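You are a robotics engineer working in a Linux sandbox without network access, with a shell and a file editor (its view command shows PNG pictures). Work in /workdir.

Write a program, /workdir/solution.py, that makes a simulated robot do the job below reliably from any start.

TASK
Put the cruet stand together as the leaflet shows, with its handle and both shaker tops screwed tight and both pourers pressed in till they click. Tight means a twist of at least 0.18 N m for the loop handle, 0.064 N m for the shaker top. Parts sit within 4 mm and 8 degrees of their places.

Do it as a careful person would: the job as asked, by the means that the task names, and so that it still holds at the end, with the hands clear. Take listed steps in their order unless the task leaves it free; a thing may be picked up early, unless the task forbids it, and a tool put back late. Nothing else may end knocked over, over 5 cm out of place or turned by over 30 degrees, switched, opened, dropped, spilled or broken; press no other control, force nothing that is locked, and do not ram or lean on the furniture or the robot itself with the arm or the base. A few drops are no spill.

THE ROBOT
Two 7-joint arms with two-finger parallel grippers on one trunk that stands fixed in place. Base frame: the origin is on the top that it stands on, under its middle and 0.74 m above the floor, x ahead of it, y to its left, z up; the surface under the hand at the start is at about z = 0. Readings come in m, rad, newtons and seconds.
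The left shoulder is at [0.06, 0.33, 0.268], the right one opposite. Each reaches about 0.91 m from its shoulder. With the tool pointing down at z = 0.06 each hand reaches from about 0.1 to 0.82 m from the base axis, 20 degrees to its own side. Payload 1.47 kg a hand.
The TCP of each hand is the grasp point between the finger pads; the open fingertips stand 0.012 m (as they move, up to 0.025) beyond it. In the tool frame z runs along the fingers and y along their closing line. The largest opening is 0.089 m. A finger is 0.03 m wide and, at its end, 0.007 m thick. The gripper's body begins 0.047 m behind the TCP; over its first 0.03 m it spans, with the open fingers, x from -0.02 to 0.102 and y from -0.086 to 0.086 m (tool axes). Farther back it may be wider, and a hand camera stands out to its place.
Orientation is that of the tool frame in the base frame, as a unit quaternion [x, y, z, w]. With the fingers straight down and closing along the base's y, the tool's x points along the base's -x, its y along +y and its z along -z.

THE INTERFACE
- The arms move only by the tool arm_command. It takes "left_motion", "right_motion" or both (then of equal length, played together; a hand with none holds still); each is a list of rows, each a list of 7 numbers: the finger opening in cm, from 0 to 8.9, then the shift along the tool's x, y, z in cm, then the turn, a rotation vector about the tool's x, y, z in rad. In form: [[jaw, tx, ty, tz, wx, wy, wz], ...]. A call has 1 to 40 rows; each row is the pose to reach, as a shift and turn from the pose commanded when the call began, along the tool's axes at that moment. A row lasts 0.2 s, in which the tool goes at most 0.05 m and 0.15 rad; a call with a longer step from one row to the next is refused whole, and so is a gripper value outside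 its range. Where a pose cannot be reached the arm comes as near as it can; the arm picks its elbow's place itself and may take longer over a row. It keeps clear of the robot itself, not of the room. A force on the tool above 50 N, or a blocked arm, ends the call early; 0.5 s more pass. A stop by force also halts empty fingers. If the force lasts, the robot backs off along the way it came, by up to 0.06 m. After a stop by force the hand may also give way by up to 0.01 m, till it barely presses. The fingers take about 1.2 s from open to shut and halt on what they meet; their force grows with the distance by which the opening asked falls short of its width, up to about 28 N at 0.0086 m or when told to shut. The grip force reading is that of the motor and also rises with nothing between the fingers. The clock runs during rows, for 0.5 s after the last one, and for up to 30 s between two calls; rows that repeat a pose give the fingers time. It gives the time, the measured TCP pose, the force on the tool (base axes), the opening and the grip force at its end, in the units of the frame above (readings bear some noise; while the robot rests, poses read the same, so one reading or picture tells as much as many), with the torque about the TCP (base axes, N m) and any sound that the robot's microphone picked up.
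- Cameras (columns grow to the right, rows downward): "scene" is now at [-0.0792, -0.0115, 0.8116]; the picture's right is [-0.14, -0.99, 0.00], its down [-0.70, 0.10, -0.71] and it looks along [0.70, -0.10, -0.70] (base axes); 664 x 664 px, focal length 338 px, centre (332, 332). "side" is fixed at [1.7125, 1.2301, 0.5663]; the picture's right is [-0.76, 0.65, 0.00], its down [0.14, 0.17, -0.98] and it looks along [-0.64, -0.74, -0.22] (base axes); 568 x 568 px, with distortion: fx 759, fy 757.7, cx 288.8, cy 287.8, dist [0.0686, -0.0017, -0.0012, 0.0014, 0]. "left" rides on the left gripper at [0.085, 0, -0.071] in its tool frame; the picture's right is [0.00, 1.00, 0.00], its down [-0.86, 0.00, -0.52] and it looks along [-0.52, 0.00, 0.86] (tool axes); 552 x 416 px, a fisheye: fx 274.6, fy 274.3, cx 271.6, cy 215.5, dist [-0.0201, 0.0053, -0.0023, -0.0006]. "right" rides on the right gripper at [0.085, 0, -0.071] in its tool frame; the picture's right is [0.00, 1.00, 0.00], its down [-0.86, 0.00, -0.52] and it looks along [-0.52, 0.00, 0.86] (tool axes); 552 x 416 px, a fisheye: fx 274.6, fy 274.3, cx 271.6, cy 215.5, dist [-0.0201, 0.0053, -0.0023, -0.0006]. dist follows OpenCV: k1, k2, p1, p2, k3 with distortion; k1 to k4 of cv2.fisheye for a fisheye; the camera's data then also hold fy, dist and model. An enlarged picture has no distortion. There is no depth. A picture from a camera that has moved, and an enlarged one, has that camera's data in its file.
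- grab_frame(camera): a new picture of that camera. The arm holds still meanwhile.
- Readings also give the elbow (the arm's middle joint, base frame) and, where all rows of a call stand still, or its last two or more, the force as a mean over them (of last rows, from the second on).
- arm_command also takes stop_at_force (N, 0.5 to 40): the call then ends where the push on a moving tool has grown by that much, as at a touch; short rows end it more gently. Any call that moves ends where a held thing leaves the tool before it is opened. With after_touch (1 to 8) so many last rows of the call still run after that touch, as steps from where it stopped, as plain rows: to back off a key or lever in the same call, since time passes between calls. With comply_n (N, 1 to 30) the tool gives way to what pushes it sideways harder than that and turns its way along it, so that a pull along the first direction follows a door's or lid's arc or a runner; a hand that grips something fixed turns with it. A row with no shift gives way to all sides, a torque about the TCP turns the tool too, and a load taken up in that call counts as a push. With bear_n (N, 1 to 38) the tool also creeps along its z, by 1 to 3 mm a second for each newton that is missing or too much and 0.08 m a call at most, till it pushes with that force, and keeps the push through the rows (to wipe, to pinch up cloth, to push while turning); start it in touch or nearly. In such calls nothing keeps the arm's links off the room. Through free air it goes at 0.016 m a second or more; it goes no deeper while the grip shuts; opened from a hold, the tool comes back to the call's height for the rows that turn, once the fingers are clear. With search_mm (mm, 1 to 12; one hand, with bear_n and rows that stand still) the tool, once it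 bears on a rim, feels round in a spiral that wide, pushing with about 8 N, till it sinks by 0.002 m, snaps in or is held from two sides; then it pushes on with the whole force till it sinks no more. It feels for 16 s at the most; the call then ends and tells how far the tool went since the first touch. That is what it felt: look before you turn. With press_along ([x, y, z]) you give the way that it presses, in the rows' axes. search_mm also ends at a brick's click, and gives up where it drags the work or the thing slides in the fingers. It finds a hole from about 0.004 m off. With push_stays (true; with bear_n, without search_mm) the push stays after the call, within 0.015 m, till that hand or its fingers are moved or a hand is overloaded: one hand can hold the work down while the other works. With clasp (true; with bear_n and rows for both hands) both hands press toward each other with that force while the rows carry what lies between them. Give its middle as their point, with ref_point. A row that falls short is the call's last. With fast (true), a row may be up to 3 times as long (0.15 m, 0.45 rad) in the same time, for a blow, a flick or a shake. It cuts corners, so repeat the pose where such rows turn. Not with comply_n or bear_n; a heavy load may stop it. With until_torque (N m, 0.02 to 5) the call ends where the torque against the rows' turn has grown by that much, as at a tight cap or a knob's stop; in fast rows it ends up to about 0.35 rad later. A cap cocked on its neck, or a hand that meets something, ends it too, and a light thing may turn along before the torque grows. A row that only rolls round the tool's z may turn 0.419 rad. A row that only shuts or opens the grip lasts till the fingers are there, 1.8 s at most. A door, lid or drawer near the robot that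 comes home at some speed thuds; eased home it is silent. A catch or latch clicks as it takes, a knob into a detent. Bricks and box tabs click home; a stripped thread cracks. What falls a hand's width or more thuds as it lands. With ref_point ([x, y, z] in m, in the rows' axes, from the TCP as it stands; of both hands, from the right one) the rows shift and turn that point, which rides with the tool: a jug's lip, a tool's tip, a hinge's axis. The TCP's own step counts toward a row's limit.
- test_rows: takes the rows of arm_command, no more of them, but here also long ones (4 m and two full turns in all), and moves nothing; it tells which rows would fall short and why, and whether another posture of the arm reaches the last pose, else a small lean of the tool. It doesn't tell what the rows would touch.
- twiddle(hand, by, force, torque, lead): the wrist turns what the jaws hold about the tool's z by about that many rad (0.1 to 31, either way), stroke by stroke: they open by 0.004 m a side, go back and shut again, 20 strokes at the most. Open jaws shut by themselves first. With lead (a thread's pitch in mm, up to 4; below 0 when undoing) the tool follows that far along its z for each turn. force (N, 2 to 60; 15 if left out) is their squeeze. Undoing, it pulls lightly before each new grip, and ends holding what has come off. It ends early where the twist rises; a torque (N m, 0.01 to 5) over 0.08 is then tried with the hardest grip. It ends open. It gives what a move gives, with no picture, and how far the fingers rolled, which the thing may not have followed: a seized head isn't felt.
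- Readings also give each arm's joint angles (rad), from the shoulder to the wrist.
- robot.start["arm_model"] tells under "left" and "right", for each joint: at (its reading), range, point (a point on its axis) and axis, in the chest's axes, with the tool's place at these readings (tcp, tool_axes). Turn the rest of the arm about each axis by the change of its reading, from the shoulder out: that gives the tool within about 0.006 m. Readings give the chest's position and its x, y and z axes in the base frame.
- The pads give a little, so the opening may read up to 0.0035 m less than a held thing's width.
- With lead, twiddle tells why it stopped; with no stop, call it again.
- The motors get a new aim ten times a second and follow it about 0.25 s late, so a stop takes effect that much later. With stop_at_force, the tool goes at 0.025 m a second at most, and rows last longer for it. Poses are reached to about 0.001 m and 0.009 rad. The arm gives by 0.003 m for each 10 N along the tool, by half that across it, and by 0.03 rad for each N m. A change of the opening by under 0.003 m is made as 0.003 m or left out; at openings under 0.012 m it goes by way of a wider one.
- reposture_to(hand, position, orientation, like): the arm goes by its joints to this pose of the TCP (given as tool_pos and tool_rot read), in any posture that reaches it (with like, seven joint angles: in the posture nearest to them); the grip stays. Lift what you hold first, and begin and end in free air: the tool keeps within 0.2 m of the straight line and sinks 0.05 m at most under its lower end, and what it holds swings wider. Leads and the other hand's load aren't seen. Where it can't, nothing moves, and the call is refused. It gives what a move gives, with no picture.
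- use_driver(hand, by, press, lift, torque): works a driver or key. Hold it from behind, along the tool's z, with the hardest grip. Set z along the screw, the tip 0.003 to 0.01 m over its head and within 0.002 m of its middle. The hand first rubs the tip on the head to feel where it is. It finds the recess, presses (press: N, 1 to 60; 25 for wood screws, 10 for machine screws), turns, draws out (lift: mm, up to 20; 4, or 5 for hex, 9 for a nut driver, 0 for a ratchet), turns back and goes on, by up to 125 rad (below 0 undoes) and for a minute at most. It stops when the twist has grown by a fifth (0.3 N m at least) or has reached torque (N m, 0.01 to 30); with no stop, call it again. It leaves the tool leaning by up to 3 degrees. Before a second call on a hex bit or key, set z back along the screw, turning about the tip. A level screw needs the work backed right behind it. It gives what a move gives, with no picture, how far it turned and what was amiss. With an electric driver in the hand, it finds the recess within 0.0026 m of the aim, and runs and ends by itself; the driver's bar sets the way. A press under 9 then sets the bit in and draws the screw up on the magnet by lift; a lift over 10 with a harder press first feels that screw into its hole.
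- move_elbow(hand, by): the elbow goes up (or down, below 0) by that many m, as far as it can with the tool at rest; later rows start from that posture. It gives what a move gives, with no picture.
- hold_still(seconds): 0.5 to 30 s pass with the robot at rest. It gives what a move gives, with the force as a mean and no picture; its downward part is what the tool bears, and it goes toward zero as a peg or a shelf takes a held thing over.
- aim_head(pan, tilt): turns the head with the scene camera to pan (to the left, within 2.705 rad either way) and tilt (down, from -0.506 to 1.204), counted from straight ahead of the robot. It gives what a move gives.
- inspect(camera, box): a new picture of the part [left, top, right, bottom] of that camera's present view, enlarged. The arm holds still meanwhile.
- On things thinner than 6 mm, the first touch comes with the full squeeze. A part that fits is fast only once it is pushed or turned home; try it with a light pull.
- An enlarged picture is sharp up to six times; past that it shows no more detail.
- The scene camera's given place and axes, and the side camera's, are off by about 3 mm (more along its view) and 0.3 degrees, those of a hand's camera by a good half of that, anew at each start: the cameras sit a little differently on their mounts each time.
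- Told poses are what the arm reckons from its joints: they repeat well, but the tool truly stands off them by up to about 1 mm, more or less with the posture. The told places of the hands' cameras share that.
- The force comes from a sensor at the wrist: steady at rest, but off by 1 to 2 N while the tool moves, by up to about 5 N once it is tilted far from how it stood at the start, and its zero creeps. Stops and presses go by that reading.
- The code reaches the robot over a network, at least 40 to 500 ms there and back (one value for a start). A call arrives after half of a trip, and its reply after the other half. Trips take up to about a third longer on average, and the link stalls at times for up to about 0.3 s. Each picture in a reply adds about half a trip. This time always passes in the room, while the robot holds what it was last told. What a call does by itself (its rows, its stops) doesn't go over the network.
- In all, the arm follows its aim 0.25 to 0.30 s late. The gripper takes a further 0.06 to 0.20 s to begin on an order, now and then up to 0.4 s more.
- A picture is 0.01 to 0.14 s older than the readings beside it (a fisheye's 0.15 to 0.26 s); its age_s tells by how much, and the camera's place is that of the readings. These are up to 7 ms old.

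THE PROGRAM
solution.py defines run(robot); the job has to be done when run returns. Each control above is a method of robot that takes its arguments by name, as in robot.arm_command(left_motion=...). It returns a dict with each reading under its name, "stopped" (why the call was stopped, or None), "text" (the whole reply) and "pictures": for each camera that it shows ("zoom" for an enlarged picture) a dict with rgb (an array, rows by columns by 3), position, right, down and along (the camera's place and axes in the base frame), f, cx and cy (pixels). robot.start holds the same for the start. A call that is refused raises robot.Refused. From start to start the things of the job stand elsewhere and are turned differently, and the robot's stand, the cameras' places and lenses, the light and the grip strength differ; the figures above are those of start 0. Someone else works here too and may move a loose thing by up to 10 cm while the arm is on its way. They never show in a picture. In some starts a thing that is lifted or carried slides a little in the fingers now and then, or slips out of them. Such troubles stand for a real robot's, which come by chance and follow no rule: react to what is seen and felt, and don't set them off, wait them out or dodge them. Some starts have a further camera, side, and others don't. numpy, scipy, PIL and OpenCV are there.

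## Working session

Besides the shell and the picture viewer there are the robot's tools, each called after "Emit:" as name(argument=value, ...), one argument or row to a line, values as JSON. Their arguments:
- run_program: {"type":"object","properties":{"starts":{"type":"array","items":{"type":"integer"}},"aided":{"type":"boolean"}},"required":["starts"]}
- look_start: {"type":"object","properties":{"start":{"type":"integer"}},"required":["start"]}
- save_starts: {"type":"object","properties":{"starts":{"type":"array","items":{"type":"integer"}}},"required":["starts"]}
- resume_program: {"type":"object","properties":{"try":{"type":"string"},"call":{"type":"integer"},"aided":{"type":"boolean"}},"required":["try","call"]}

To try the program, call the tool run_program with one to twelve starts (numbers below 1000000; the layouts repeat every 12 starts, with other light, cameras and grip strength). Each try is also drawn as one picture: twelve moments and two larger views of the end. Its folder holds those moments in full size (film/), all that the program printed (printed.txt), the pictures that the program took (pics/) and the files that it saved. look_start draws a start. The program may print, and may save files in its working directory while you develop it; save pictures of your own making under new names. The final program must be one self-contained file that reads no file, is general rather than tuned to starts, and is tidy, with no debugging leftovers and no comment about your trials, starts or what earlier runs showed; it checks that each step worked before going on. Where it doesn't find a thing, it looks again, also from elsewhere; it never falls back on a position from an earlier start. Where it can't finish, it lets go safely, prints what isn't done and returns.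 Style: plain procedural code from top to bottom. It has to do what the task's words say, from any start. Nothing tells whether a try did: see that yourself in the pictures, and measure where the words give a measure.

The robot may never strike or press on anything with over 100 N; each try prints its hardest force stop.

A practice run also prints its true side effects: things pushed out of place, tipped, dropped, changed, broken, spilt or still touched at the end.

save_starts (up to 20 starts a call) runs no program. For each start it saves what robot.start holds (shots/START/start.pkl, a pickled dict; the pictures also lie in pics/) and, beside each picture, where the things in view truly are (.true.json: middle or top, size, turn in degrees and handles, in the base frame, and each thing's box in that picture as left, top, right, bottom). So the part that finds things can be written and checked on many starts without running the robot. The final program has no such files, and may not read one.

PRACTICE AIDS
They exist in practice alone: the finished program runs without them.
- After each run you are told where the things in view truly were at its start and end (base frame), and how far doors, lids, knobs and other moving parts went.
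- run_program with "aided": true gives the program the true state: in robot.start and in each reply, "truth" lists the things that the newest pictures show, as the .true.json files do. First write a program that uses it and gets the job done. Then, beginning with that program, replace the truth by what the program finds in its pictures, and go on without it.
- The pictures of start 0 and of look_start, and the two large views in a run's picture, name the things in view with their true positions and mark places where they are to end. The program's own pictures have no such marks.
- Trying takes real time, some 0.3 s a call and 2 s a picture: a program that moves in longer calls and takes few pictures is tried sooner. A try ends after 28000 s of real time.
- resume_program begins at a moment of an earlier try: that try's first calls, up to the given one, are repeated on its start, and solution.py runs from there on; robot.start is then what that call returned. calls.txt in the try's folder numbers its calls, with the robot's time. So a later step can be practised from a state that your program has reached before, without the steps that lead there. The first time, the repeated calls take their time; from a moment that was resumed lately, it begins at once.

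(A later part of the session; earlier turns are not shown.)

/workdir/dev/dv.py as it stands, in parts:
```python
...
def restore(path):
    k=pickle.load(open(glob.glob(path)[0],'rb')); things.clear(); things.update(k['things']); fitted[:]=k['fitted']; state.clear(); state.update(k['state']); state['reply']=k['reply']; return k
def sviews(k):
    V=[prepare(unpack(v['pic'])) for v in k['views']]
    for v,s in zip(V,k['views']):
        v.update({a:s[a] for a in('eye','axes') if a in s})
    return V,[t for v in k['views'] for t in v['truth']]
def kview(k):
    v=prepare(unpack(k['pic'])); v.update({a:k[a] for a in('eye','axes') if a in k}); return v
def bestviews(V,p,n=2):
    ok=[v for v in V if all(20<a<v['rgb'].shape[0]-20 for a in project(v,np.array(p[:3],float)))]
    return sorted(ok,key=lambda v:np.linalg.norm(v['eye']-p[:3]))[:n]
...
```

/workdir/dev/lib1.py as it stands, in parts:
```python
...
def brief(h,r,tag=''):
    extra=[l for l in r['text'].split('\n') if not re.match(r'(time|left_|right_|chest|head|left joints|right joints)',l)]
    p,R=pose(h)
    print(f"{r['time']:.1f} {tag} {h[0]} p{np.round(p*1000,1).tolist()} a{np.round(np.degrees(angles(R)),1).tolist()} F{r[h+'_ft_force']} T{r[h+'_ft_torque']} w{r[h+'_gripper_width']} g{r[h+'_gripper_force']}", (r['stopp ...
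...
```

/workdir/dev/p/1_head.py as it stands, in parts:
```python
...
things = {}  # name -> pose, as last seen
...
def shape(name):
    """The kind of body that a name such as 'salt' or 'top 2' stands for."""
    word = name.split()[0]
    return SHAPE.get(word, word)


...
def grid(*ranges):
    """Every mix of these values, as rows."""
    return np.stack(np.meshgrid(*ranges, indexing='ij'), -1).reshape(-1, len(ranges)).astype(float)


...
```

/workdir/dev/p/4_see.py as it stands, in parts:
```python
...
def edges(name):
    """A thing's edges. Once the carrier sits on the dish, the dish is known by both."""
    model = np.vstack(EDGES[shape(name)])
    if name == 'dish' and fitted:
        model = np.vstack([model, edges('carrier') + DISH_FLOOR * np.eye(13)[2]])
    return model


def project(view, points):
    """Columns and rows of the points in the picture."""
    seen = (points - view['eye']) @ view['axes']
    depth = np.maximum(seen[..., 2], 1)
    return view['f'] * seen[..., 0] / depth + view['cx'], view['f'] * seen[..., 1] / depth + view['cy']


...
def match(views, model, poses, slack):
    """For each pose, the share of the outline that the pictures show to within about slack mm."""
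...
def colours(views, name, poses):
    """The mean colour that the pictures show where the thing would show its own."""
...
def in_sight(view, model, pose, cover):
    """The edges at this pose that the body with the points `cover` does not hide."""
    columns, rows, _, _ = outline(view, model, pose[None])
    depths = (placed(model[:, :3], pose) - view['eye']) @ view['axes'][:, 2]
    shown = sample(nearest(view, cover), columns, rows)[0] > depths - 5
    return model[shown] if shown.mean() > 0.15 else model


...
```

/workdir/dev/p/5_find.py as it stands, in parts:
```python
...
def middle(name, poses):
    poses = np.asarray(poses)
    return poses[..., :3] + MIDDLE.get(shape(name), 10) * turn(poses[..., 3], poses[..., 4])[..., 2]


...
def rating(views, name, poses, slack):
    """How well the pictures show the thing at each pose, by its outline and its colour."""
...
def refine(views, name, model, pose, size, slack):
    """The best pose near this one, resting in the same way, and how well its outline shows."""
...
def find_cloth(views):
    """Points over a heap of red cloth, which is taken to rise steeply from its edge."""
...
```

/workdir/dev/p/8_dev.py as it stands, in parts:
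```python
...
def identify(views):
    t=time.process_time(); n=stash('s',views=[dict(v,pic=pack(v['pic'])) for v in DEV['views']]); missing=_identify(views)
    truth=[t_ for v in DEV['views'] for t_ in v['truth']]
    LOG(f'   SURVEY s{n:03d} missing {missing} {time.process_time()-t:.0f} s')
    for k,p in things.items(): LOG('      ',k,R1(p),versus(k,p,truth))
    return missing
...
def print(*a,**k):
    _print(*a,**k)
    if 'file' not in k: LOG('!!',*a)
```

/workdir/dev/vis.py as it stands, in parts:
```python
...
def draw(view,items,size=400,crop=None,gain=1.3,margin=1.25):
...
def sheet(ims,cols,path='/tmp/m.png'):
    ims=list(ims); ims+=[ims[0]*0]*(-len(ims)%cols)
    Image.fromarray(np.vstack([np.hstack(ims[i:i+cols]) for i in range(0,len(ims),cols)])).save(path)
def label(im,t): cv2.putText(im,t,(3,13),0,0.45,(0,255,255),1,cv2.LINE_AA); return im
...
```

```bash
cd /workdir; cat > dev/brief.sh <<'E'
#!/bin/bash
# usage: brief.sh RUN [pattern]
grep -v '^#' /workdir/runs/$1/log.txt | grep -v '^       [a-z]' | sed -e 's/\.0\b//g' -e 's/, /,/g' -e 's/ true yaw/ y/' -e 's/ tilt 0$//' -e 's/^ *//' -e 's/ opening [0-9]*//' | cut -c1-150
E
chmod +x dev/brief.sh; dev/brief.sh 032_start4 | grep -v '^search' | head -150
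```

```text
== STEP place_dish () a001 after call 0
SURVEY s002 missing [] 67 s
GRASP right [627.2,-83.8,75,-180,0] gap 15.3
LOOK k003 dish [626.9,-92.1,0,0,0] rate 0.01 moved 8.4 ERR [-18.1,75.9,0] y -78
!! Mishap: the dish is not where it should be.
SURVEY s004 missing [] 2 s
GRASP right [645.2,-167.8,75,-180,0] gap 16.1
LOOK k005 dish [643.9,-166.9,0,0,0] rate 0.73 moved 1.6 ERR [-1.1,1.1,0] y -78
LOOK k006 dish [644.2,-167,0,0,0] rate 0.74 moved 0.4 ERR [-0.8,1,0] y -78
LOWER short 0.2 aside [-0.1,0.1]
LOOK k007 dish [499.5,-68.9,0,190,0] rate 0.71 moved 1.2 ERR [-0.5,1.1,0] y -80
== STEP calibrate ('left',) a008 after call 101
LOOK k009 dish [499.9,-69,0,190,0] rate 0.63 moved 0.4 ERR [-0.1,1,0] y -80
LOOK k010 dish [499.6,-70.1,0,190,0] rate 0.70 moved 1.2 ERR [-0.4,-0.1,0] y -80
LOOK k011 dish [501.2,-69.9,0,190,0] rate 0.58 moved 1.6 ERR [1.2,0.1,0] y -80
CAL [84.1,0,-69.5]
== STEP calibrate ('right',) a012 after call 112
LOOK k013 dish [501.2,-69.4,0,190,0] rate 0.77 moved 0.9 ERR [1.2,0.6,0] y -80
LOOK k014 dish [499.1,-69.4,0,190,0] rate 0.70 moved 2.1 ERR [-0.9,0.6,0] y -80
LOOK k015 dish [499.4,-71.5,0,190,0] rate 0.76 moved 2.2 ERR [-0.6,-1.5,0] y -80
CAL [84.9,0.9,-70.3]
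== STEP fit_carrier () a016 after call 125
GRASP right [459.1,-415.3,72,-177.3,0] gap 33.9
LOOK k017 carrier [459.1,-416.3,4,92.7,0] rate 0.54 moved 1 ERR [0.6,0.1,0] y 93
LOOK k018 carrier [459.3,-416.3,4,92.7,0] rate 0.53 moved 0.2 ERR [0.9,0.1,0] y 93
INHAND k019 carrier shift [-0,-0.3,0.4] rate 0.59 ERR [1.1,-0.3,1.6] y -170
LOOK k020 dish [501.2,-70.5,0,190,0] rate 0.73 moved 1.2 ERR [1.2,-0.5,0] y -80
LOWER short 66.7 aside [0.1,-0.3]
FEEL True calls 1 [1.8,-10,-3.3]
LOOK k021 carrier [492.3,-74.7,6,-170.9,0] rate 0.54 moved 9.8 ERR [-0.1,0.7,0] y -171
!! Mishap: the carrier is not in its seat.
SURVEY s022 missing [] 10 s
== STEP fit_handle () a023 after call 182
GRASP left [542.8,497.8,76,246.4,0] gap 18.7
LOOK k024 handle [544.8,505.1,0,151.9,0] rate 0.11 moved 7.6 ERR [-21.2,1016.1,-4] y 183
!! Mishap: the handle is not where it should be.
SURVEY s025 missing [] 11 s
GRASP left [357,557,76,164.6,0] gap 40
LOOK k026 handle [348.1,548.5,0,70.9,0] rate 0.02 moved 12.3 ERR [-217.9,1059.5,-4] y 183
!! Mishap: the handle is not where it should be.
SURVEY s027 missing [] 16 s
GRASP right [566.8,-513,80,-267.4,0] gap 12.3
LOOK k028 handle [567.5,-510.4,4,0.8,0] rate 0.55 moved 2.7 ERR [1.5,0.6,0] y 183
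LOOK k029 handle [567.6,-510.6,4,0.2,0] rate 0.53 moved 0.3 ERR [1.6,0.4,0] y 183
INHAND k030 handle shift [0,-0.2,-5.7] rate 0.70 ERR [-0.5,-0.8,-6.3] y -61 tilt 1
LOOK k031 dish [493,-75.3,0,189.4,0] rate 0.44 moved 0.7 ERR [0,-0.3,0] y -81
LOWER short 2.6 aside [-0.2,-0.5]
LOOK k032 handle [490.7,-76.2,78,118.9,0] rate 0.50 moved 2.5 ERR [-2.3,-1.2,0] y -61
GRASP right [493,-75.3,154,-151.3,0] gap 40
LOOK k033 dish [492.5,-74.6,0,189,0] rate 0.45 moved 0.9 ERR [-0.5,0.4,0] y -81
LOOK k034 dish [492.7,-75,0,189,0] rate 0.44 moved 0.4 ERR [-0.3,0,0] y -81
LOOK k035 dish [492.8,-75.5,0,188.2,0] rate 0.45 moved 0.5 ERR [-0.2,-0.5,0] y -82
== STEP fill_ring ('holder',) a036 after call 351
GRASP left [637.5,101,67.7,220,-30] gap 36.9
LOOK k037 holder [636.8,100.2,4,0,0] rate 0.43 moved 1.1 ERR [-0.2,0.2,0] y 90
LOOK k038 holder [636.6,100.1,4,0,0] rate 0.45 moved 0.2 ERR [-0.4,0.1,0] y 90
INHAND k039 holder shift [0,-0.1,-0.4] rate 0.31 ERR [-0,0.2,-0.4] y 130
LOOK k040 dish [492.2,-76,0,188.1,0] rate 0.45 moved 0.8 ERR [-0.8,-1,0] y -82
LOWER short -0 aside [-0.1,0.4]
LOOK k041 holder [485.5,-25.6,6,-100,0] rate 0.46 moved 0.6 ERR [-0.5,-0.6,0] y 130
== STEP fill_ring ('pepper',) a042 after call 369
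GRASP right [492.2,-76,150,-172.5,0] gap 39.8
LOOK k043 dish [492.8,-75.3,0,188.4,0] rate 0.48 moved 0.9 ERR [-0.2,-0.3,0] y -82
LOOK k044 dish [492.5,-75.1,0,188.4,0] rate 0.47 moved 0.4 ERR [-0.5,-0.1,0] y -82
LOOK k045 dish [493,-75.3,0,118.6,0] rate 0.51 moved 0.6 ERR [0,-0.3,0] y -151
GRASP right [493,-75.3,150,-61.9,0] gap 39.7
LOOK k046 dish [493.5,-74.6,0,118.6,0] rate 0.59 moved 0.9 ERR [0.5,0.4,0] y -151
LOOK k047 dish [493.8,-74.8,0,118.4,0] rate 0.60 moved 0.4 ERR [0.8,0.2,0] y -151
LOOK k048 dish [492.8,-75.2,0,48.8,0] rate 0.54 moved 1.1 ERR [0.8,-0.2,0] y 139
GRASP right [622.8,-434.2,67.7,-60,-20] gap 11.2
LOOK k049 pepper [622.2,-433,4,0,0] rate 0.63 moved 1.3 ERR [-0.8,0,0] y 93
LOOK k050 pepper [622.5,-432.8,4,0,0] rate 0.61 moved 0.4 ERR [-0.5,0.2,0] y 93
INHAND k051 pepper shift [0,-0,-0.3] rate 0.33 ERR [-0.2,0.5,-0.6] y 13
LOOK k052 dish [492.9,-75.2,0,48.6,0] rate 0.43 moved 0.1 ERR [0.9,-0.2,0] y 139
LOWER short -0.3 aside [-1.2,0.1]
LOOK k053 pepper [544.9,-57.1,6,-139.8,0] rate 0.50 moved 1.1 ERR [-0.1,-0.1,0] y 12
== STEP fill_ring ('salt',) a054 after call 417
GRASP left [547.8,105.2,67.7,160,-20] gap 26.5
LOOK k055 salt [547.5,105.6,4,0,0] rate 0.76 moved 0.5 ERR [0.5,0.6,0] y 90
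LOOK k056 salt [547.2,105.6,4,0,0] rate 0.75 moved 0.2 ERR [0.2,0.6,0] y 90
INHAND k057 salt shift [0,-0.2,-0.6] rate 0.43 ERR [0.7,0,0.3] y -10
LOOK k058 dish [494,-73.7,0,48.6,0] rate 0.49 moved 1.9 ERR [2,1.3,0] y 139
LOWER short -0.1 aside [0.2,-0.5]
LOOK k059 salt [483.1,-126.4,6,59.7,0] rate 0.68 moved 0.6 ERR [1.1,0.6,0] y -10
== STEP fit_top ('top 1',) a060 after call 435
GRASP left [494,-73.7,150,228.1,0] gap 40
LOOK k061 dish [492.8,-74.6,0,48.8,0] rate 0.63 moved 1.5 ERR [0.8,0.4,0] y 139
LOOK k062 dish [492.7,-74.5,0,48.8,0] rate 0.63 moved 0.2 ERR [0.7,0.5,0] y 139
LOOK k063 dish [491.9,-73.1,0,28.6,0] rate 0.64 moved 1.6 ERR [0.9,0.9,0] y 119
GRASP left [591.8,345.8,29.7,250,30] gap 12.2
LOOK k064 top 1 [591.2,345.1,0,0,0] rate 0.60 moved 0.8 ERR [0.2,0.1,0] y -152
LOOK k065 top 1 [591.6,345.8,18,0,180] rate 0.43 moved 0.1 ERR [0.6,0.8,0] y -152
LOOK k066 top 1 [591.1,344.9,0,0,0] rate 0.58 moved 0.3 ERR [0.1,-0.1,0] y -152
LOOK k067 top 1 [591.6,345.4,18,0,180] rate 0.45 moved 0.5 ERR [0.6,0.4,0] y -152
INHAND k068 top 1 shift [0,-0.2,-0.1] rate 0.67 ERR [-0.1,0.4,0.1] y -152
LOOK k069 salt [464.5,-118.3,6,39.7,0] rate 0.87 moved 1.1 ERR [0.5,0.7,0] y -30
LOWER short 0.2 aside [0.1,-0.4]
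LOOK k070 top 1 [464.2,-118.3,62,-110.1,0] rate 0.83 moved 0.2 ERR [0.2,0.7,0] y -152
GRASP left [464.2,-118.3,91.7,250,30] gap 7.1
LOOK k071 top 1 [464.2,-118,62,-110.1,0] rate 0.82 moved 0.2 ERR [0.2,1,0] y -152
LOOK k072 top 1 [464.2,-118.2,62,-110.1,0] rate 0.79 moved 0.1 ERR [0.2,0.8,0] y -152
LOOK k073 top 1 [464.9,-120.8,56,-110.1,0] rate 0.81 moved 2.7 ERR [-0.1,0.2,0] y 106
== STEP fit_top ('top 2',) a074 after call 550
GRASP left [491.9,-73.1,150,208.1,0] gap 40
LOOK k075 dish [492.5,-73.8,0,29,0] rate 0.64 moved 1 ERR [0.5,1.2,0] y 119
LOOK k076 dish [492.7,-74.1,0,29,0] rate 0.63 moved 0.3 ERR [0.7,0.9,0] y 119
LOOK k077 dish [492.4,-73.7,0,49,0] rate 0.63 moved 0.5 ERR [0.4,0.3,0] y 139
GRASP left [556.8,158.2,33.7,110,30] gap 31.7
LOOK k078 top 2 [556,157.2,4,0,0] rate 0.57 moved 1.2 ERR [0,0.2,0] y -49
LOOK k079 top 2 [556.4,156.6,22,0,180] rate 0.37 moved 1.7 ERR [0.4,-0.4,0] y -49
LOOK k080 top 2 [556.1,157.2,4,0,0] rate 0.58 moved 0.1 ERR [0.1,0.2,0] y -49
LOOK k081 top 2 [555.9,156.6,22,0,180] rate 0.36 moved 0.6 ERR [-0.1,-0.4,0] y -49
INHAND k082 top 2 shift [0,-0.2,-0] rate 0.76 ERR [0.7,-0.1,0.9] y -128
LOOK k083 pepper [544.3,-55.5,6,-139.4,0] rate 0.68 moved 0.2 ERR [0.3,0.5,0] y 13
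LOWER short 0.1 aside [0.3,-0.1]
LOOK k084 top 2 [544.3,-55.9,62,30.1,0] rate 0.75 moved 0.4 ERR [0.3,0.1,0] y -129
GRASP left [492.4,-73.7,150,48.4,0] gap 40
LOOK k085 dish [493.2,-73.3,0,49,0] rate 0.63 moved 0.8 ERR [1.2,0.7,0] y 139
LOOK k086 dish [493,-74,0,49,0] rate 0.62 moved 0.6 ERR [1,0,0] y 139
LOOK k087 dish [493,-73.7,0,68.6,0] rate 0.61 moved 0.2 ERR [1,0.3,0] y 159
GRASP left [535.9,-39.5,91.7,30,30] gap 8.1
LOOK k088 top 2 [534.8,-39.1,62,49.7,0] rate 0.71 moved 1.2 ERR [-0.2,-0.1,0] y -109
LOOK k089 top 2 [533.4,-40.6,62,49.7,0] rate 0.56 moved 2 ERR [-1.6,-1.6,0] y -109
LOOK k090 top 2 [534.9,-40.6,56.2,49.7,0] rate 0.80 moved 1.5 ERR [0.9,0.4,0.2] y 135
== STEP fill_ring ('oil',) a091 after call 670
GRASP right [619,-354.2,127,-180,0] gap 24.5
LOOK k092 oil [618.8,-353.1,4,0,0] rate 0.54 moved 1.2 ERR [-0.2,-0.1,0] y 93
LOOK k093 oil [618.9,-353.2,4,0,0] rate 0.55 moved 0.2 ERR [-0.1,-0.2,0] y 93
INHAND k094 oil shift [0,-0,-1.1] rate 0.36 ERR [-0,0.3,-1.6] y 112 tilt 1
LOOK k095 dish [492.9,-75.2,0,68.4,0] rate 0.57 moved 1.5 ERR [-0.1,-0.2,0] y 158
LOWER short -1.4 aside [0.7,0.1]
LOOK k096 oil [452.3,-97.6,6,-160.3,0] rate 0.42 moved 0.6 ERR [0.3,0.4,0] y 111
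== STEP fill_ring ('vinegar',) a097 after call 688
GRASP left [448,106,127,150,0] gap 40
LOOK k098 vinegar [447.2,106,4,0,0] rate 0.67 moved 0.8 ERR [0.2,1,0] y 90
LOOK k099 vinegar [447.2,105.9,4,0,0] rate 0.68 moved 0.1 ERR [0.2,0.9,0] y 90
INHAND k100 vinegar shift [0,-0.1,-0.2] rate 0.44 ERR [0.4,-0.2,-0.3] y 70
LOOK k101 dish [493,-74.5,0,68.1,0] rate 0.65 moved 0.8 ERR [0,0.5,0] y 158
LOWER short 0 aside [0.3,-0.5]
LOOK k102 vinegar [479.6,-29.4,6,129.9,0] rate 0.61 moved 0.8 ERR [0.6,0.6,0] y 70
== STEP fit_pourer ('pourer 1',) a103 after call 707
GRASP left [503.3,273.1,38.1,147.8,0] gap 5.3
LOOK k104 pourer 1 [461.2,296.2,15.3,327.9,87.8] rate 0.41 moved 3 ERR [0,0.8,0.4] y -122 tilt 90
LOOK k105 pourer 1 [461,296.3,15.4,327.6,88.1] rate 0.44 moved 0.2 ERR [-0.2,0.8,0.3] y -122 tilt 90
LOWER short -0.4 aside [-0.2,0.8]
LOOK k106 pourer 1 [492.1,156.8,15.3,42.6,87.8] rate 0.48 moved 1.7 ERR [-0,0.1,0.4] y -47 tilt 90
GRASP left [515.7,178.5,33.2,42.6,45] gap 30.7
LOOK k107 pourer 1 [492.4,156.9,14.6,43.3,85.5] rate 0.76 moved 0.3 ERR [-0,0.4,0.7] y -47 tilt 90
LOOK k108 pourer 1 [492.5,157.1,14.7,43,85.9] rate 0.73 moved 0.2 ERR [0.2,0.4,0.6] y -47 tilt 90
INHAND k109 pourer 1 shift [0,0,-2] rate 0.56 ERR [0,-1.7,-0.6] y 101 tilt 1
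```

```bash
cd /workdir; grep -n -B3 -A3 "FEEL" runs/032_start4/log.txt | cut -c1-420 | head -40; dev/brief.sh 032_start4 | grep -v '^search' | tail -n +151; grep -n "search\|SURVEY" runs/032_start4/log.txt | tail -n +18 | tr '\n' ' '
```

```text
153-#139 243 lower<lower r [501.2, -70.5, 140.0, -80.0, 0.2] F[0.0, -0.2, -2.1] T0.01 w17.9 stopped in row 23 (right hand): TOUCH
154-   LOWER short 66.7 aside [0.1, -0.3]
155-#140 265 feel_for_seat<feel_for_seat r [491.9, -73.9, 70.0, -81.0, -0.1] F[3.2, -5.0, 7.5] T-0.13 w17.9 the right tool went since the first touch: [-0.0094, -0.0036, -0.0038]
156:   FEEL True calls 1 [1.8, -10.0, -3.3]
157-#141 267 set_jaws<release r [491.9, -74.0, 70.0, -81.0, -0.0] F[-0.2, -0.4, -0.5] T0.0 w39.5
158-#142 269 release<deliver r [487.4, -70.8, 125.1, -80.5, 0.0] F[-0.2, -0.2, -0.8] T0.0 w39.5
159-#143 271 release<deliver r [492.2, -74.2, 129.3, -80.9, 0.0] F[-0.3, -0.2, -0.6] T0.0 w39.5
LOOK k110 vinegar [478.9,-29.9,6,129.9,0] rate 0.48 moved 0.9 ERR [-0.1,0.1,0] y 70
LOWER short -0.8 aside [0.3,0.5]
LOOK k111 pourer 1 [479.2,-30,105,-90,0] rate 0.62 moved 0.4 ERR [0.2,-1,0] y 101
LOOK k112 vinegar [487.2,-36,6,129.9,0] rate 0.44 moved 10.4 ERR [8.2,-6,0] y 70
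LOWER short 4.8 aside [-0.1,-0.3]
LOOK k113 pourer 1 [480.5,-30.1,105,-90,0] rate 0.64 moved 9.3 ERR [0.5,-0.1,1] y 100
== STEP fit_pourer ('pourer 2',) a114 after call 755
GRASP left [660.4,180.4,33.2,58.1,45] gap 10.5
LOOK k115 pourer 2 [645,152.2,14.8,59.4,86.2] rate 0.70 moved 1.8 ERR [-0.3,0.4,0.6] y -31 tilt 90
LOOK k116 pourer 2 [645.4,152.5,14.7,59.4,85.9] rate 0.68 moved 0.5 ERR [0.1,0.7,0.6] y -31 tilt 90
INHAND k117 pourer 2 shift [0,-0.2,-0.9] rate 0.57 ERR [2.2,0.7,0.5] y -129
LOOK k118 oil [453.5,-97.3,6,-160.7,0] rate 0.49 moved 1.5 ERR [1.5,0.7,0] y 111
LOWER short 0.4 aside [-0.5,-0.6]
LOOK k119 pourer 2 [453.6,-97.3,105,39.9,0] rate 0.61 moved 0.1 ERR [1.6,0.7,0] y -128
LOOK k120 oil [452.5,-97.2,6,-160.7,0] rate 0.66 moved 1 ERR [0.5,0.8,0] y 111
LOWER short 4.9 aside [-0.4,0.7]
LOOK k121 pourer 2 [453.6,-98,105,39.9,0] rate 0.68 moved 1.2 ERR [0.6,0,1] y -129
!! The cruet stand is together.
71:      search dish 0.84 72:   SURVEY s004 missing [] 2 s 176:      search carrier 0.50 177:   SURVEY s022 missing [] 10 s 215:      search handle 0.50 216:   SURVEY s025 missing [] 11 s 253:      search handle 0.50 254:   SURVEY s027 missing [] 16 s 
```

```bash
cd /workdir; dev/brief.sh 032_start0 | grep  'INHAND\|LOWER\|FEEL\|!!\|STEP\|CAL' | head -60; dev/brief.sh 032_start0 | sed -n '/fit_top (.top 2/,/fill_ring/p'; dev/brief.sh 032_start0 | sed -n '/fit_pourer/,$p'
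```

```text
== STEP place_dish () a001 after call 0
LOWER short -0.1 aside [-0.2,0.1]
== STEP calibrate ('left',) a006 after call 57
CAL [87,-0.7,-73.6]
== STEP calibrate ('right',) a010 after call 68
CAL [83.7,1.3,-69.5]
== STEP fit_carrier () a014 after call 81
INHAND k017 carrier shift [-0,0.2,0.4] rate 0.63 ERR [-0.1,-0.8,0.7] y -170
LOWER short 0.4 aside [0.2,0.3]
== STEP fit_handle () a020 after call 99
INHAND k023 handle shift [-0,0.3,-2.1] rate 0.81 ERR [-0,-1,-2] y -60
LOWER short -2.3 aside [1,0.4]
== STEP fill_ring ('holder',) a029 after call 180
INHAND k032 holder shift [-0,0,0.1] rate 0.26 ERR [0.5,-0.4,0.3] y 130
LOWER short 0.4 aside [-0.1,0.3]
== STEP fill_ring ('pepper',) a035 after call 198
INHAND k038 pepper shift [-0,0.3,-0.2] rate 0.47 ERR [0.5,0.3,-0.4] y 77
LOWER short -0.1 aside [0.3,-0.7]
== STEP fill_ring ('salt',) a041 after call 219
INHAND k044 salt shift [-0,0.1,-0.2] rate 0.48 ERR [0.7,0.1,0.3] y 130
LOWER short -0.1 aside [-0.1,0]
== STEP fit_top ('top 1',) a047 after call 239
INHAND k052 top 1 shift [-0,0,1.1] rate 0.53 ERR [0.6,-0.3,1.2] y 152
LOWER short 0.8 aside [0.5,0.1]
== STEP fit_top ('top 2',) a058 after call 332
!! Mishap: the fingers did not get hold of the top 2.
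INHAND k068 top 2 shift [-0,-0,0.4] rate 0.58 ERR [0.6,-0.6,0.9] y 124
LOWER short 0.7 aside [-0.2,-0.1]
== STEP fill_ring ('oil',) a077 after call 488
INHAND k080 oil shift [-0,0.3,0.1] rate 0.68 ERR [0,-0.3,0.5] y 98
LOWER short 0.3 aside [-0.1,0.3]
== STEP fill_ring ('vinegar',) a083 after call 506
INHAND k086 vinegar shift [0,0,0.2] rate 0.54 ERR [0.3,-0.4,0] y 60
LOWER short -0 aside [-0.2,0.3]
== STEP fit_pourer ('pourer 1',) a089 after call 524
!! Mishap: the fingers did not get hold of the pourer 1.
!! Mishap: the pourer 1 is not where it should be.
!! Mishap: the pourer 1 is not where it should be.
!! Mishap: the pourer 1 is not where it should be.
!! Mishap: the pourer 1 is not where it should be.
!! Mishap: the pourer 1 is not where it should be.
!! Not done: pressing in pourer 1; pressing in pourer 2.
== STEP fit_top ('top 2',) a058 after call 332
GRASP left [543.2,332.5,29.7,270,30] gap 15.3
LOOK k059 top 2 [543,334.1,0,0,0] rate 0.57 moved 1.6 ERR [1,0.1,0] y -163
LOOK k060 top 2 [543,334.9,18,0,180] rate 0.43 moved 2.4 ERR [1,0.9,0] y -163
LOOK k061 top 2 [542.9,334,0,0,0] rate 0.57 moved 0.2 ERR [0.9,0,0] y -163
LOOK k062 top 2 [543,335.2,18,0,180] rate 0.43 moved 1.1 ERR [1,1.2,0] y -163
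!! Mishap: the fingers did not get hold of the top 2.
search top 2 0.68
SURVEY s063 missing [] 2 s
GRASP left [488.8,352,29.7,240,30] gap 12.4
LOOK k064 top 2 [488.4,353,0,0,0] rate 0.57 moved 1.1 ERR [1.4,0,0] y -165
LOOK k065 top 2 [489,353.4,18,0,180] rate 0.39 moved 1.4 ERR [2,0.4,0] y -165
LOOK k066 top 2 [488.8,353.1,0,0,0] rate 0.56 moved 0.4 ERR [1.8,0.1,0] y -165
LOOK k067 top 2 [489.2,353.8,18,0,180] rate 0.39 moved 1.2 ERR [2.2,0.8,0] y -165
INHAND k068 top 2 shift [-0,-0,0.4] rate 0.58 ERR [0.6,-0.6,0.9] y 124
LOOK k069 pepper [450.1,-63.6,6,-0.4,0] rate 0.66 moved 1.3 ERR [0.1,-0.6,0] y 77
LOWER short 0.7 aside [-0.2,-0.1]
LOOK k070 top 2 [450.1,-63,62,169.9,0] rate 0.66 moved 0.6 ERR [1.1,0,0] y 124
GRASP left [500.1,-80.2,150,191.1,0] gap 40
LOOK k071 dish [501.4,-81.4,0,-170.2,0] rate 0.54 moved 1.8 ERR [1.4,-1.4,0] y -170
LOOK k072 dish [499.4,-81.4,0,-168.7,0] rate 0.83 moved 2 ERR [-0.6,-1.4,0] y -170
LOOK k073 dish [501,-81.2,0,-129.8,0] rate 0.60 moved 1.6 ERR [1,-0.2,0] y -129
GRASP left [451.9,-100.8,91.7,190,30] gap 7.9
LOOK k074 top 2 [450.5,-101.2,62,210.7,0] rate 0.69 moved 1.4 ERR [0.5,-0.2,0] y 165
LOOK k075 top 2 [450.9,-101.5,62,210.7,0] rate 0.65 moved 0.5 ERR [0.9,-0.5,0] y 165
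LOOK k076 top 2 [456.2,-101.4,56.4,210.7,0] rate 0.60 moved 5.3 ERR [5.2,1.6,0.4] y 90
== STEP fill_ring ('oil',) a077 after call 488
== STEP fit_pourer ('pourer 1',) a089 after call 524
GRASP left [430.3,259.9,41.2,224.2,0] gap 0.7
LOOK k090 pourer 1 [469,298.6,15.9,224.2,89.6] rate 0.49 moved 1 ERR [0.7,-0.3,0.1] y -46 tilt 90
LOOK k091 pourer 1 [468.7,298.4,15.5,224.4,88.5] rate 0.51 moved 0.4 ERR [0.5,-0.5,0.2] y -46 tilt 90
!! Mishap: the fingers did not get hold of the pourer 1.
search pourer 1 0.31
SURVEY s092 missing [] 14 s
GRASP right [482.5,-614,33.3,-187.9,0] gap 8.6
LOOK k093 pourer 1 [471.2,-604.5,4.6,2.4,66.4] rate 0.15 moved 9.5 ERR [9.9,-773.4,-0.6] y -42 tilt 90
!! Mishap: the pourer 1 is not where it should be.
search pourer 1 0.32
SURVEY s094 missing [] 14 s
GRASP left [471.3,38.1,34.3,187.1,0] gap 4.9
LOOK k095 pourer 1 [468,36.5,-2.1,-17.1,45] rate 0.16 moved 1.9 ERR [2.1,-151.6,-18.1] y -42 tilt 90
!! Mishap: the pourer 1 is not where it should be.
search pourer 1 0.31
SURVEY s096 missing [] 15 s
GRASP right [576.4,-564.6,36,-120,-45] gap 1.6
LOOK k097 pourer 1 [572.1,-572.6,4,0,0] rate 0.15 moved 8.1 ERR [106.2,-760.7,-12] y -42 tilt 90
!! Mishap: the pourer 1 is not where it should be.
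search pourer 1 0.30
SURVEY s098 missing [] 15 s
GRASP right [377.5,-491.2,31.1,-287.2,0] gap 9.2
LOOK k099 pourer 1 [360.1,-513.7,25.9,56.6,134.2] rate 0.16 moved 10.7 ERR [-115.3,-667.6,-8.9] y -42 tilt 90
!! Mishap: the pourer 1 is not where it should be.
search pourer 1 0.26
SURVEY s100 missing ['pourer 1'] 15 s
search pourer 1 0.30
SURVEY s101 missing [] 14 s
GRASP right [369.7,-545,37.3,-255.7,0] gap 3.9
LOOK k102 pourer 1 [357.6,-528,18.9,278.4,99.4] rate 0.16 moved 7.7 ERR [-124.5,-724.4,-1.5] y -42 tilt 90
!! Mishap: the pourer 1 is not where it should be.
!! Not done: pressing in pourer 1; pressing in pourer 2.
```

```bash
cd /workdir; sed -n '/fit_pourer/,/SURVEY/p' runs/032_start0/log.txt | cut -c1-200 | head -22; sed -n '/SURVEY s092/,/GRASP/p' runs/032_start0/log.txt | grep 'pourer\|socket\|tray'; cat > /tmp/a1.py <<'E'
exec(open('/workdir/dev/dv.py').read())
k=restore('/workdir/runs/032_start0/k091.pkl'); v=kview(k)
ims=[draw(v,[(edges('pourer 1'),k['found'][0])],450,margin=3,gain=1.1)]
k=restore('/workdir/runs/032_start0/s092.pkl'); V,T=sviews(k)
for t in T:
    if t['name']=='pourer': print(t['centre'],t['yaw'],t['tilt'])
p=things['pourer 1']
for v in bestviews(V,middle('pourer 1',p),2): ims.append(draw(v,[(edges('pourer 1'),p)],450,margin=3,gain=1.1))
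sheet(ims,3)
print(refine(V,'pourer 1',edges('pourer 1'),p,2,1), rating(V,'pourer 1',p[None],1))
E
python3 /tmp/a1.py | sort | uniq
```

```text
== STEP fit_pourer ('pourer 1',) a089 after call 524
   GRASP left [430.3, 259.9, 41.2, 224.2, 0.0] gap 0.7 opening 14
#525 920 straighten<travel l [501.7, -129.4, 260.2, 119.7, 0.1] F[-0.1, -0.1, -0.1] T-0.01 w14.3 [0.5, 0.7, 0.5, 1.1, -0.3, 1.5, -0.1]
#526 921 straighten<travel l [501.6, -129.2, 260.0, 119.7, 0.1] F[0.2, 0.3, -0.1] T-0.01 w14.3 [0.8, 0.6, 0.0, 1.1, -0.0, 1.4, -0.2]
#527 926 travel<grasp l [430.3, 260.3, 101.2, -135.7, 0.0] F[0.1, 0.0, -0.2] T-0.01 w14.3 [0.4, -0.1, -0.2, 2.6, -0.0, 0.7, 1.0]
   LOOK k090 pourer 1 [469.0, 298.6, 15.9, 224.2, 89.6] rate 0.49 moved 1.0 ERR [0.7, -0.3, 0.1] true yaw -46 tilt 90
#529 927 grasp<lay_out l [430.5, 261.3, 95.0, -135.8, 0.0] F[0.1, -0.1, 0.1] T0.0 w14.3
   LOOK k091 pourer 1 [468.7, 298.4, 15.5, 224.4, 88.5] rate 0.51 moved 0.4 ERR [0.5, -0.5, 0.2] true yaw -46 tilt 90
#531 928 grasp<lay_out l [429.9, 260.6, 74.8, -135.8, 0.0] F[-0.2, 0.2, 0.1] T0.0 w14.3
#532 930 grasp<lay_out l [430.0, 260.1, 41.5, -135.3, 0.0] F[0.2, 0.4, 0.6] T0.0 w14.3 stopped in row 7 (left hand): TOUCH
#533 932 set_jaws<grasp l [430.0, 260.1, 41.4, -135.3, 0.0] F[0.3, 0.2, 0.1] T-0.01 w0.0 stopped in row 2 (left hand): the held thing left the tool
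!! Mishap: the fingers did not get hold of the pourer 1.
#534 933 set_jaws<let_go l [430.0, 260.1, 41.5, -135.3, 0.0] F[0.2, 0.2, 0.1] T-0.01 w14.1
#535 937 let_go<attempt l [430.7, 260.6, 101.6, -135.3, 0.0] F[0.2, 0.3, -0.4] T-0.01 w14.1
#536 940 travel<survey l [469.7, 99.7, 340.2, 179.9, 15.1] F[0.3, 0.0, -0.3] T-0.01 w14.1 [0.5, -0.2, 0.0, 2.0, -0.1, 1.1, 0.6]
#541 942 travel<survey l [470.1, 290.5, 339.6, -180.0, 15.1] F[0.1, -0.3, -0.3] T0.01 w14.1 [0.4, -0.5, -0.3, 2.2, -0.2, 1.1, 0.2]
#546 945 travel<survey l [469.5, 479.8, 340.3, -180.0, 14.8] F[0.3, -0.2, -0.3] T0.01 w14.1 [0.3, -0.4, -0.6, 2.1, -0.2, 1.1, -0.2]
#551 948 travel<survey r [468.8, -99.1, 339.0, -179.9, 14.6] F[-0.3, -0.6, -0.3] T-0.01 w34.1 [0.1, -0.2, 0.4, 2.0, -0.0, 1.1, 0.5]
#552 949 travel<survey r [470.4, -100.4, 340.4, -179.9, 15.3] F[-1.0, -0.6, -0.4] T-0.01 w34.1 [0.1, -0.2, 0.4, 2.0, -0.1, 1.1, 0.5]
#557 951 straighten<travel r [470.4, -100.3, 340.4, -179.9, 15.3] F[-0.9, -0.5, -0.3] T-0.01 w34.1 [0.1, -0.2, 0.4, 2.0, -0.1, 1.1, 0.5]
#558 952 straighten<travel r [469.9, -100.3, 339.4, -179.9, 14.9] F[-0.7, -0.7, -0.5] T0.0 w34.1 [0.5, -0.2, 0.0, 2.0, -0.1, 1.1, 0.6]
#559 954 travel<survey r [469.7, -290.4, 339.9, -179.9, 14.9] F[-0.4, -0.5, 0.1] T-0.01 w34.1 [0.4, -0.5, -0.2, 2.2, -0.2, 1.1, 0.2]
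       tray 1 [544.2, -490.8, 0.0, 167.6, 0.0] 
       tray 2 [545.0, 174.2, 0.0, 180.0, 0.0] 
       socket 1 [448.8, 249.2, 4.0, 0.0, 0.0] 
       socket 2 [528.5, 249.2, 4.0, 0.0, 0.0] 
       pourer 1 [464.8, -611.5, 13.4, -7.9, 94.5] ERR [5.4, -785.2, -4.7] true yaw -42 tilt 90
       pourer 2 [504.7, 189.2, 15.3, 228.4, 87.8] ERR [0.8, -1.0, 0.4] true yaw -42 tilt 90
(array([473.32, 295.03,  15.29, 221.81,  87.75]), np.float64(0.5722148759103842)) [0.12]
[0.452, 0.278, 0.016] -49.0 90
[0.486, 0.17, 0.016] -42.0 90
```

View /tmp/m.png

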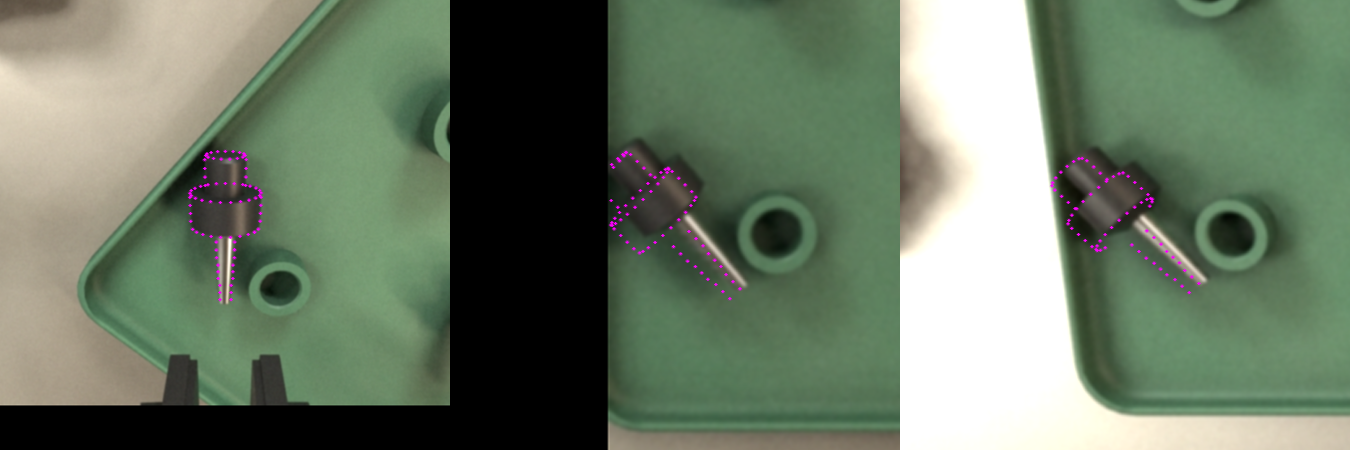

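```bash
cd /workdir; head -18 runs/032_start4/log.txt | grep search | tr -d '\n' | tr -s ' '; echo; cat > /tmp/a1.py <<'E'
exec(open('/workdir/dev/dv.py').read())
k=restore('/workdir/runs/032_start4/s002.pkl'); V,T=sviews(k)
ims=[]
for p in ([542.8,497.8,0,156.4,0],[357,557,0,74.6,0],[566.8,-513,4,2.6,0]):
    p=np.array(p,float)
    print(p,'match',match(V,edges('handle'),p[None],1),[round(float(match([v],edges('handle'),p[None],1)[0]),2) for v in V if 0<project(v,middle('handle',p))[0]<v['rgb'].shape[1] and 0<project(v,middle('handle',p))[1]<v['rgb'].shape[0]], refine(V,'handle',edges('handle'),p,2,1))
    for v in bestviews(V,middle('handle',p),2): ims.append(draw(v,[(edges('handle'),p)],330,margin=2.5,gain=1.1))
sheet(ims,3)
k=restore('/workdir/runs/032_start0/s092.pkl'); V,T=sviews(k)
p=np.array([473.32, 295.03,  15.29, 221.81,  87.75])
print('before blanking',match(V,edges('pourer 1'),p[None],1),rating(V,'pourer 1',p[None],1),colours(V,'pourer 1',p[None]))
_s=search
def search(views,name):
    print('after',match(views,edges('pourer 1'),p[None],1),rating(views,'pourer 1',p[None],1),rating(views,'pourer 1',p[None],2.4)); r=_s(views,name); print(name,r); return r
identify(V)
E
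python3 /tmp/a1.py
```

```text
 search tray 1 0.91 search tray 2 0.84 search dish 0.86 search carrier 0.84 search oil 0.63 search vinegar 0.58
[542.8 497.8   0.  156.4   0. ] match [0.51] [0.26, 0.24, 0.65, 0.55, 0.63] (array([540.8 , 493.05,   0.  , 156.4 ,   0.  ]), np.float64(0.560169309162865))
[357.  557.    0.   74.6   0. ] match [0.01] [0.01, 0.01] (array([374.  , 558.5 ,   0.  ,  57.72,   0.  ]), np.float64(0.03357795086084996))
[ 566.8 -513.     4.     2.6    0. ] match [0.49] [0.43, 0.49, 0.54, 0.43] (array([ 566.55, -512.25,    4.  ,    2.23,    0.  ]), np.float64(0.5031017526354677))
before blanking [0.57] [0.45] [[0.04 0.1  4.13]]
after [0.55] [0.43] [0.28]
pourer 1 (array([ 464.75, -611.53,   13.41,   -7.88,   94.5 ]), np.float64(0.3138483331745068))
```

View /tmp/m.png

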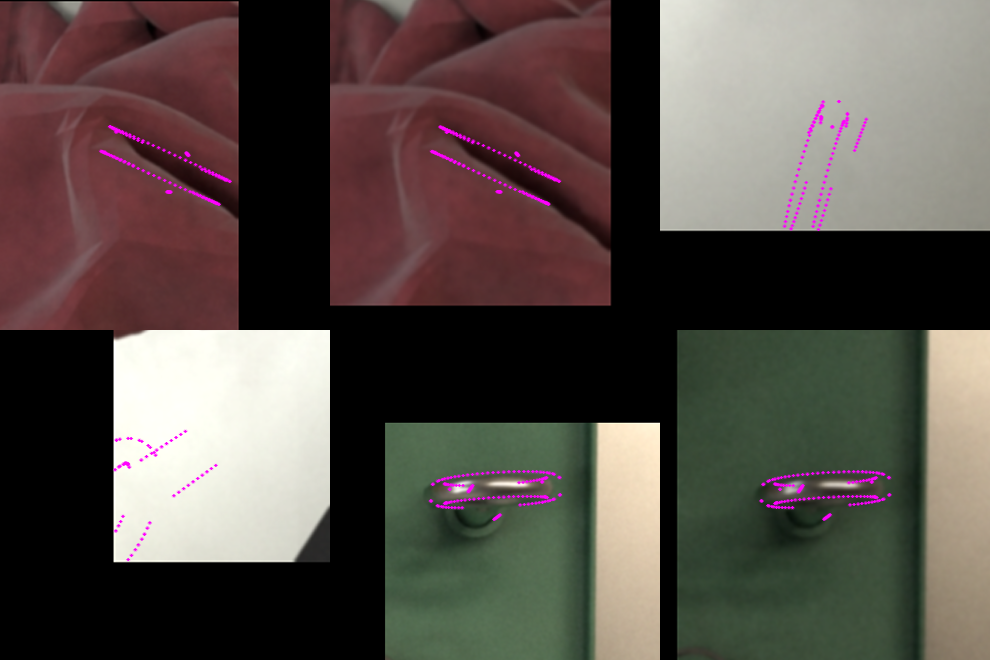

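```bash
cd /workdir; cat > /tmp/a1.py <<'E'
exec(open('/workdir/dev/dv.py').read())
ims=[]
for f in ('032_start4/s002','032_start4/s025','032_start0/s002','032_start7/s002'):
    k=restore(f'/workdir/runs/{f}.pkl'); V,T=sviews(k)
    xs, ys = np.arange(250, 800, 6), np.arange(-800, 1000, 6)
    places = grid(xs, ys, [0], [0], [0]); colour = colours(V, 'cloth', places).reshape(len(xs),len(ys),3)
    c=find_cloth(V); print(f,len(c),c.min(0) if len(c) else '',c.max(0) if len(c) else '', colour[(520-250)//6,(500+800)//6])
    im=np.dstack([np.clip(colour[...,0]*200+100,0,255),np.clip(colour[...,2]*40,0,255),np.clip(colour[...,1]*200+100,0,255)]).astype(np.uint8)
    for p in c: im[int(p[0]-250)//6,int(p[1]+800)//6,1]=255
    ims.append(cv2.resize(im[::-1,::-1],None,fx=2,fy=2))
sheet(ims,2)
E
python3 /tmp/a1.py
```

```text
032_start4/s002 385 [418.   400.     6.68] [526.   550.    63.07] [ 0.62 -0.02  4.18]
032_start4/s025 716 [430.   394.     6.68] [628.   568.    80.22] [ 0.59 -0.03  4.12]
032_start0/s002 623 [418.   394.     6.68] [592.   562.    83.12] [0.69 0.01 4.34]
032_start7/s002 0   [-0.27  0.22  4.67]
```

View /tmp/m.png

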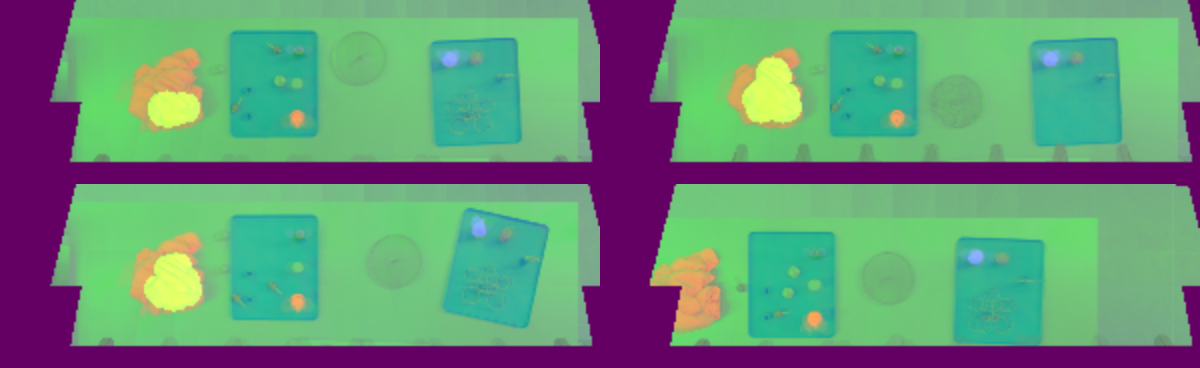

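```bash
cd /workdir; cat > /tmp/a1.py <<'E'
exec(open('/workdir/dev/dv.py').read())
ims=[]
for f in ('032_start4/k030','032_start0/k023','032_start4/k109','032_start4/k112','032_start4/k039','032_start4/k094'):
    k=restore(f'/workdir/runs/{f}.pkl'); v=kview(k); p,r=k['found']
    m=in_sight(v,edges(k['name']),p,k['cover'].astype(float))
    ims.append(label(draw(v,[(m,p)],400,crop=(v['rgb'].shape[1]/2,v['rgb'].shape[0]/2,v['rgb'].shape[0]/2),gain=1.2),f))
sheet(ims,3)
E
python3 /tmp/a1.py; dev/brief.sh 032_start7 | grep  'INHAND\|LOWER\|FEEL\|!!\|CAL\|pourer\|oil\|vinegar' | grep -v search
```

```text
LOWER short 0.1 aside [-0.2,-0]
CAL [84.2,-0.7,-69.6]
CAL [82.5,-0.1,-71.1]
INHAND k017 carrier shift [-0,0.1,0.3] rate 0.62 ERR [-0,-0.6,0.1] y -170
LOWER short -0 aside [0.2,0.5]
INHAND k023 handle shift [0,0.5,-6.9] rate 0.68 ERR [1,-0.6,-6.8] y 121 tilt 1
LOWER short -2.6 aside [-0.1,0.3]
INHAND k032 holder shift [0,-0,0.1] rate 0.29 ERR [0,0.1,0.5] y 180
LOWER short 0.2 aside [-0.4,-0.1]
!! Mishap: the pepper is not where it should be.
INHAND k040 pepper shift [-0,0.4,0.2] rate 0.48 ERR [-0,0.5,-0.5] y -7
LOWER short 0.1 aside [0.3,-0.3]
INHAND k046 salt shift [0,-0.1,-0.4] rate 0.48 ERR [0.1,-0.1,0.1] y 110
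LOWER short -0.3 aside [0.1,-0.2]
INHAND k054 top 1 shift [0,-0,0.8] rate 0.69 ERR [0,-0.2,0.7] y -86
LOWER short 0.8 aside [0,0.2]
INHAND k068 top 2 shift [-0,-0,0.7] rate 0.68 ERR [0.2,0.4,0.4] y 161
LOWER short 0.7 aside [-0.3,-0.4]
== STEP fill_ring ('oil',) a077 after call 465
LOOK k078 oil [576.6,-128.6,4,0,0] rate 0.65 moved 0.5 ERR [-0.4,0.4,0] y 88
LOOK k079 oil [576.5,-128.5,4,0,0] rate 0.66 moved 0.2 ERR [-0.5,0.5,0] y 88
INHAND k080 oil shift [0,-0.2,-0.6] rate 0.39 ERR [0.1,-0.5,-0.5] y 138 tilt 1
LOWER short -0.1 aside [0.5,-0.5]
LOOK k082 oil [498.8,2,6,-110.1,0] rate 0.62 moved 0.9 ERR [-0.2,0,0] y 137
== STEP fill_ring ('vinegar',) a083 after call 484
LOOK k084 vinegar [397.1,354.9,4,0,0] rate 0.64 moved 0.4 ERR [0.1,-0.1,0] y 90
LOOK k085 vinegar [397,354.6,4,0,0] rate 0.62 moved 0.3 ERR [0,-0.4,0] y 90
INHAND k086 vinegar shift [-0,-0.3,-0.7] rate 0.43 ERR [-0.6,-0.1,-0.6] y 90
LOWER short -0.6 aside [-0.4,0.4]
LOOK k088 vinegar [457.7,57.5,6,-179.9,0] rate 0.50 moved 4 ERR [2.7,0.5,0] y 90
== STEP fit_pourer ('pourer 1',) a089 after call 500
LOOK k090 pourer 1 [473.2,574.4,11.1,29.6,87] rate 0.57 moved 0.6 ERR [0.6,-0.2,0.5] y 29 tilt 90
LOOK k091 pourer 1 [473.1,574.4,11.2,29.8,87.4] rate 0.56 moved 0.1 ERR [0.5,-0.2,0.4] y 29 tilt 90
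LOWER short -0.3 aside [-0.3,0.3]
LOOK k092 pourer 1 [491.3,194.4,10.9,39.2,86.6] rate 0.52 moved 2.2 ERR [0.2,0.4,0.5] y -51 tilt 90
LOOK k093 pourer 1 [491.4,194.3,11.4,39.4,88.1] rate 0.76 moved 0.1 ERR [0.2,0.5,0.3] y -51 tilt 90
LOOK k094 pourer 1 [491.5,194.6,10.8,39.4,86.2] rate 0.75 moved 0.3 ERR [0.3,0.7,0.6] y -51 tilt 90
INHAND k095 pourer 1 shift [0,-0,-1.1] rate 0.52 ERR [0.9,-0,-0.7] y -139
LOOK k096 vinegar [454.2,57.3,6,-179.9,0] rate 0.56 moved 3.5 ERR [-0.8,0.3,0] y 90
LOWER short -0.6 aside [0.9,-0.1]
LOOK k097 pourer 1 [454.4,57.4,105,29.9,0] rate 0.62 moved 0.2 ERR [-0.6,0.4,0] y -139
LOOK k098 vinegar [454.5,57.6,6,-179.9,0] rate 0.57 moved 0.5 ERR [-0.5,0.6,0] y 90
LOWER short 4.4 aside [-0.3,0.5]
LOOK k099 pourer 1 [456.2,56.8,105,29.9,0] rate 0.65 moved 1.9 ERR [0.2,-0.2,1] y -140
== STEP fit_pourer ('pourer 2',) a100 after call 550
LOOK k101 pourer 2 [403.8,477.3,14.9,280.1,86.6] rate 0.73 moved 0.2 ERR [-0.4,-0.3,0.5] y -170 tilt 90
LOOK k102 pourer 2 [403.5,477.2,15.2,280.3,87.4] rate 0.72 moved 0.3 ERR [-0.6,-0.3,0.4] y -170 tilt 90
INHAND k103 pourer 2 shift [-0,-0.5,-1.2] rate 0.51 ERR [0.3,0.5,-0.5] y -89
LOOK k104 oil [498.6,2,6,-110.1,0] rate 0.58 moved 0.5 ERR [-0.4,0,0] y 138
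LOWER short -0.5 aside [0.1,-0.4]
LOOK k105 pourer 2 [498.6,1.9,105,79.9,0] rate 0.58 moved 0.1 ERR [-0.4,-0.1,0] y -89
LOOK k106 oil [498.7,1.8,6,-110.1,0] rate 0.70 moved 0.3 ERR [-0.3,-0.2,0] y 138
LOWER short 4.3 aside [-0.2,-0.4]
LOOK k107 pourer 2 [499.2,1.3,105,79.9,0] rate 0.60 moved 0.6 ERR [0.2,0.3,1] y -88
!! The cruet stand is together.
```

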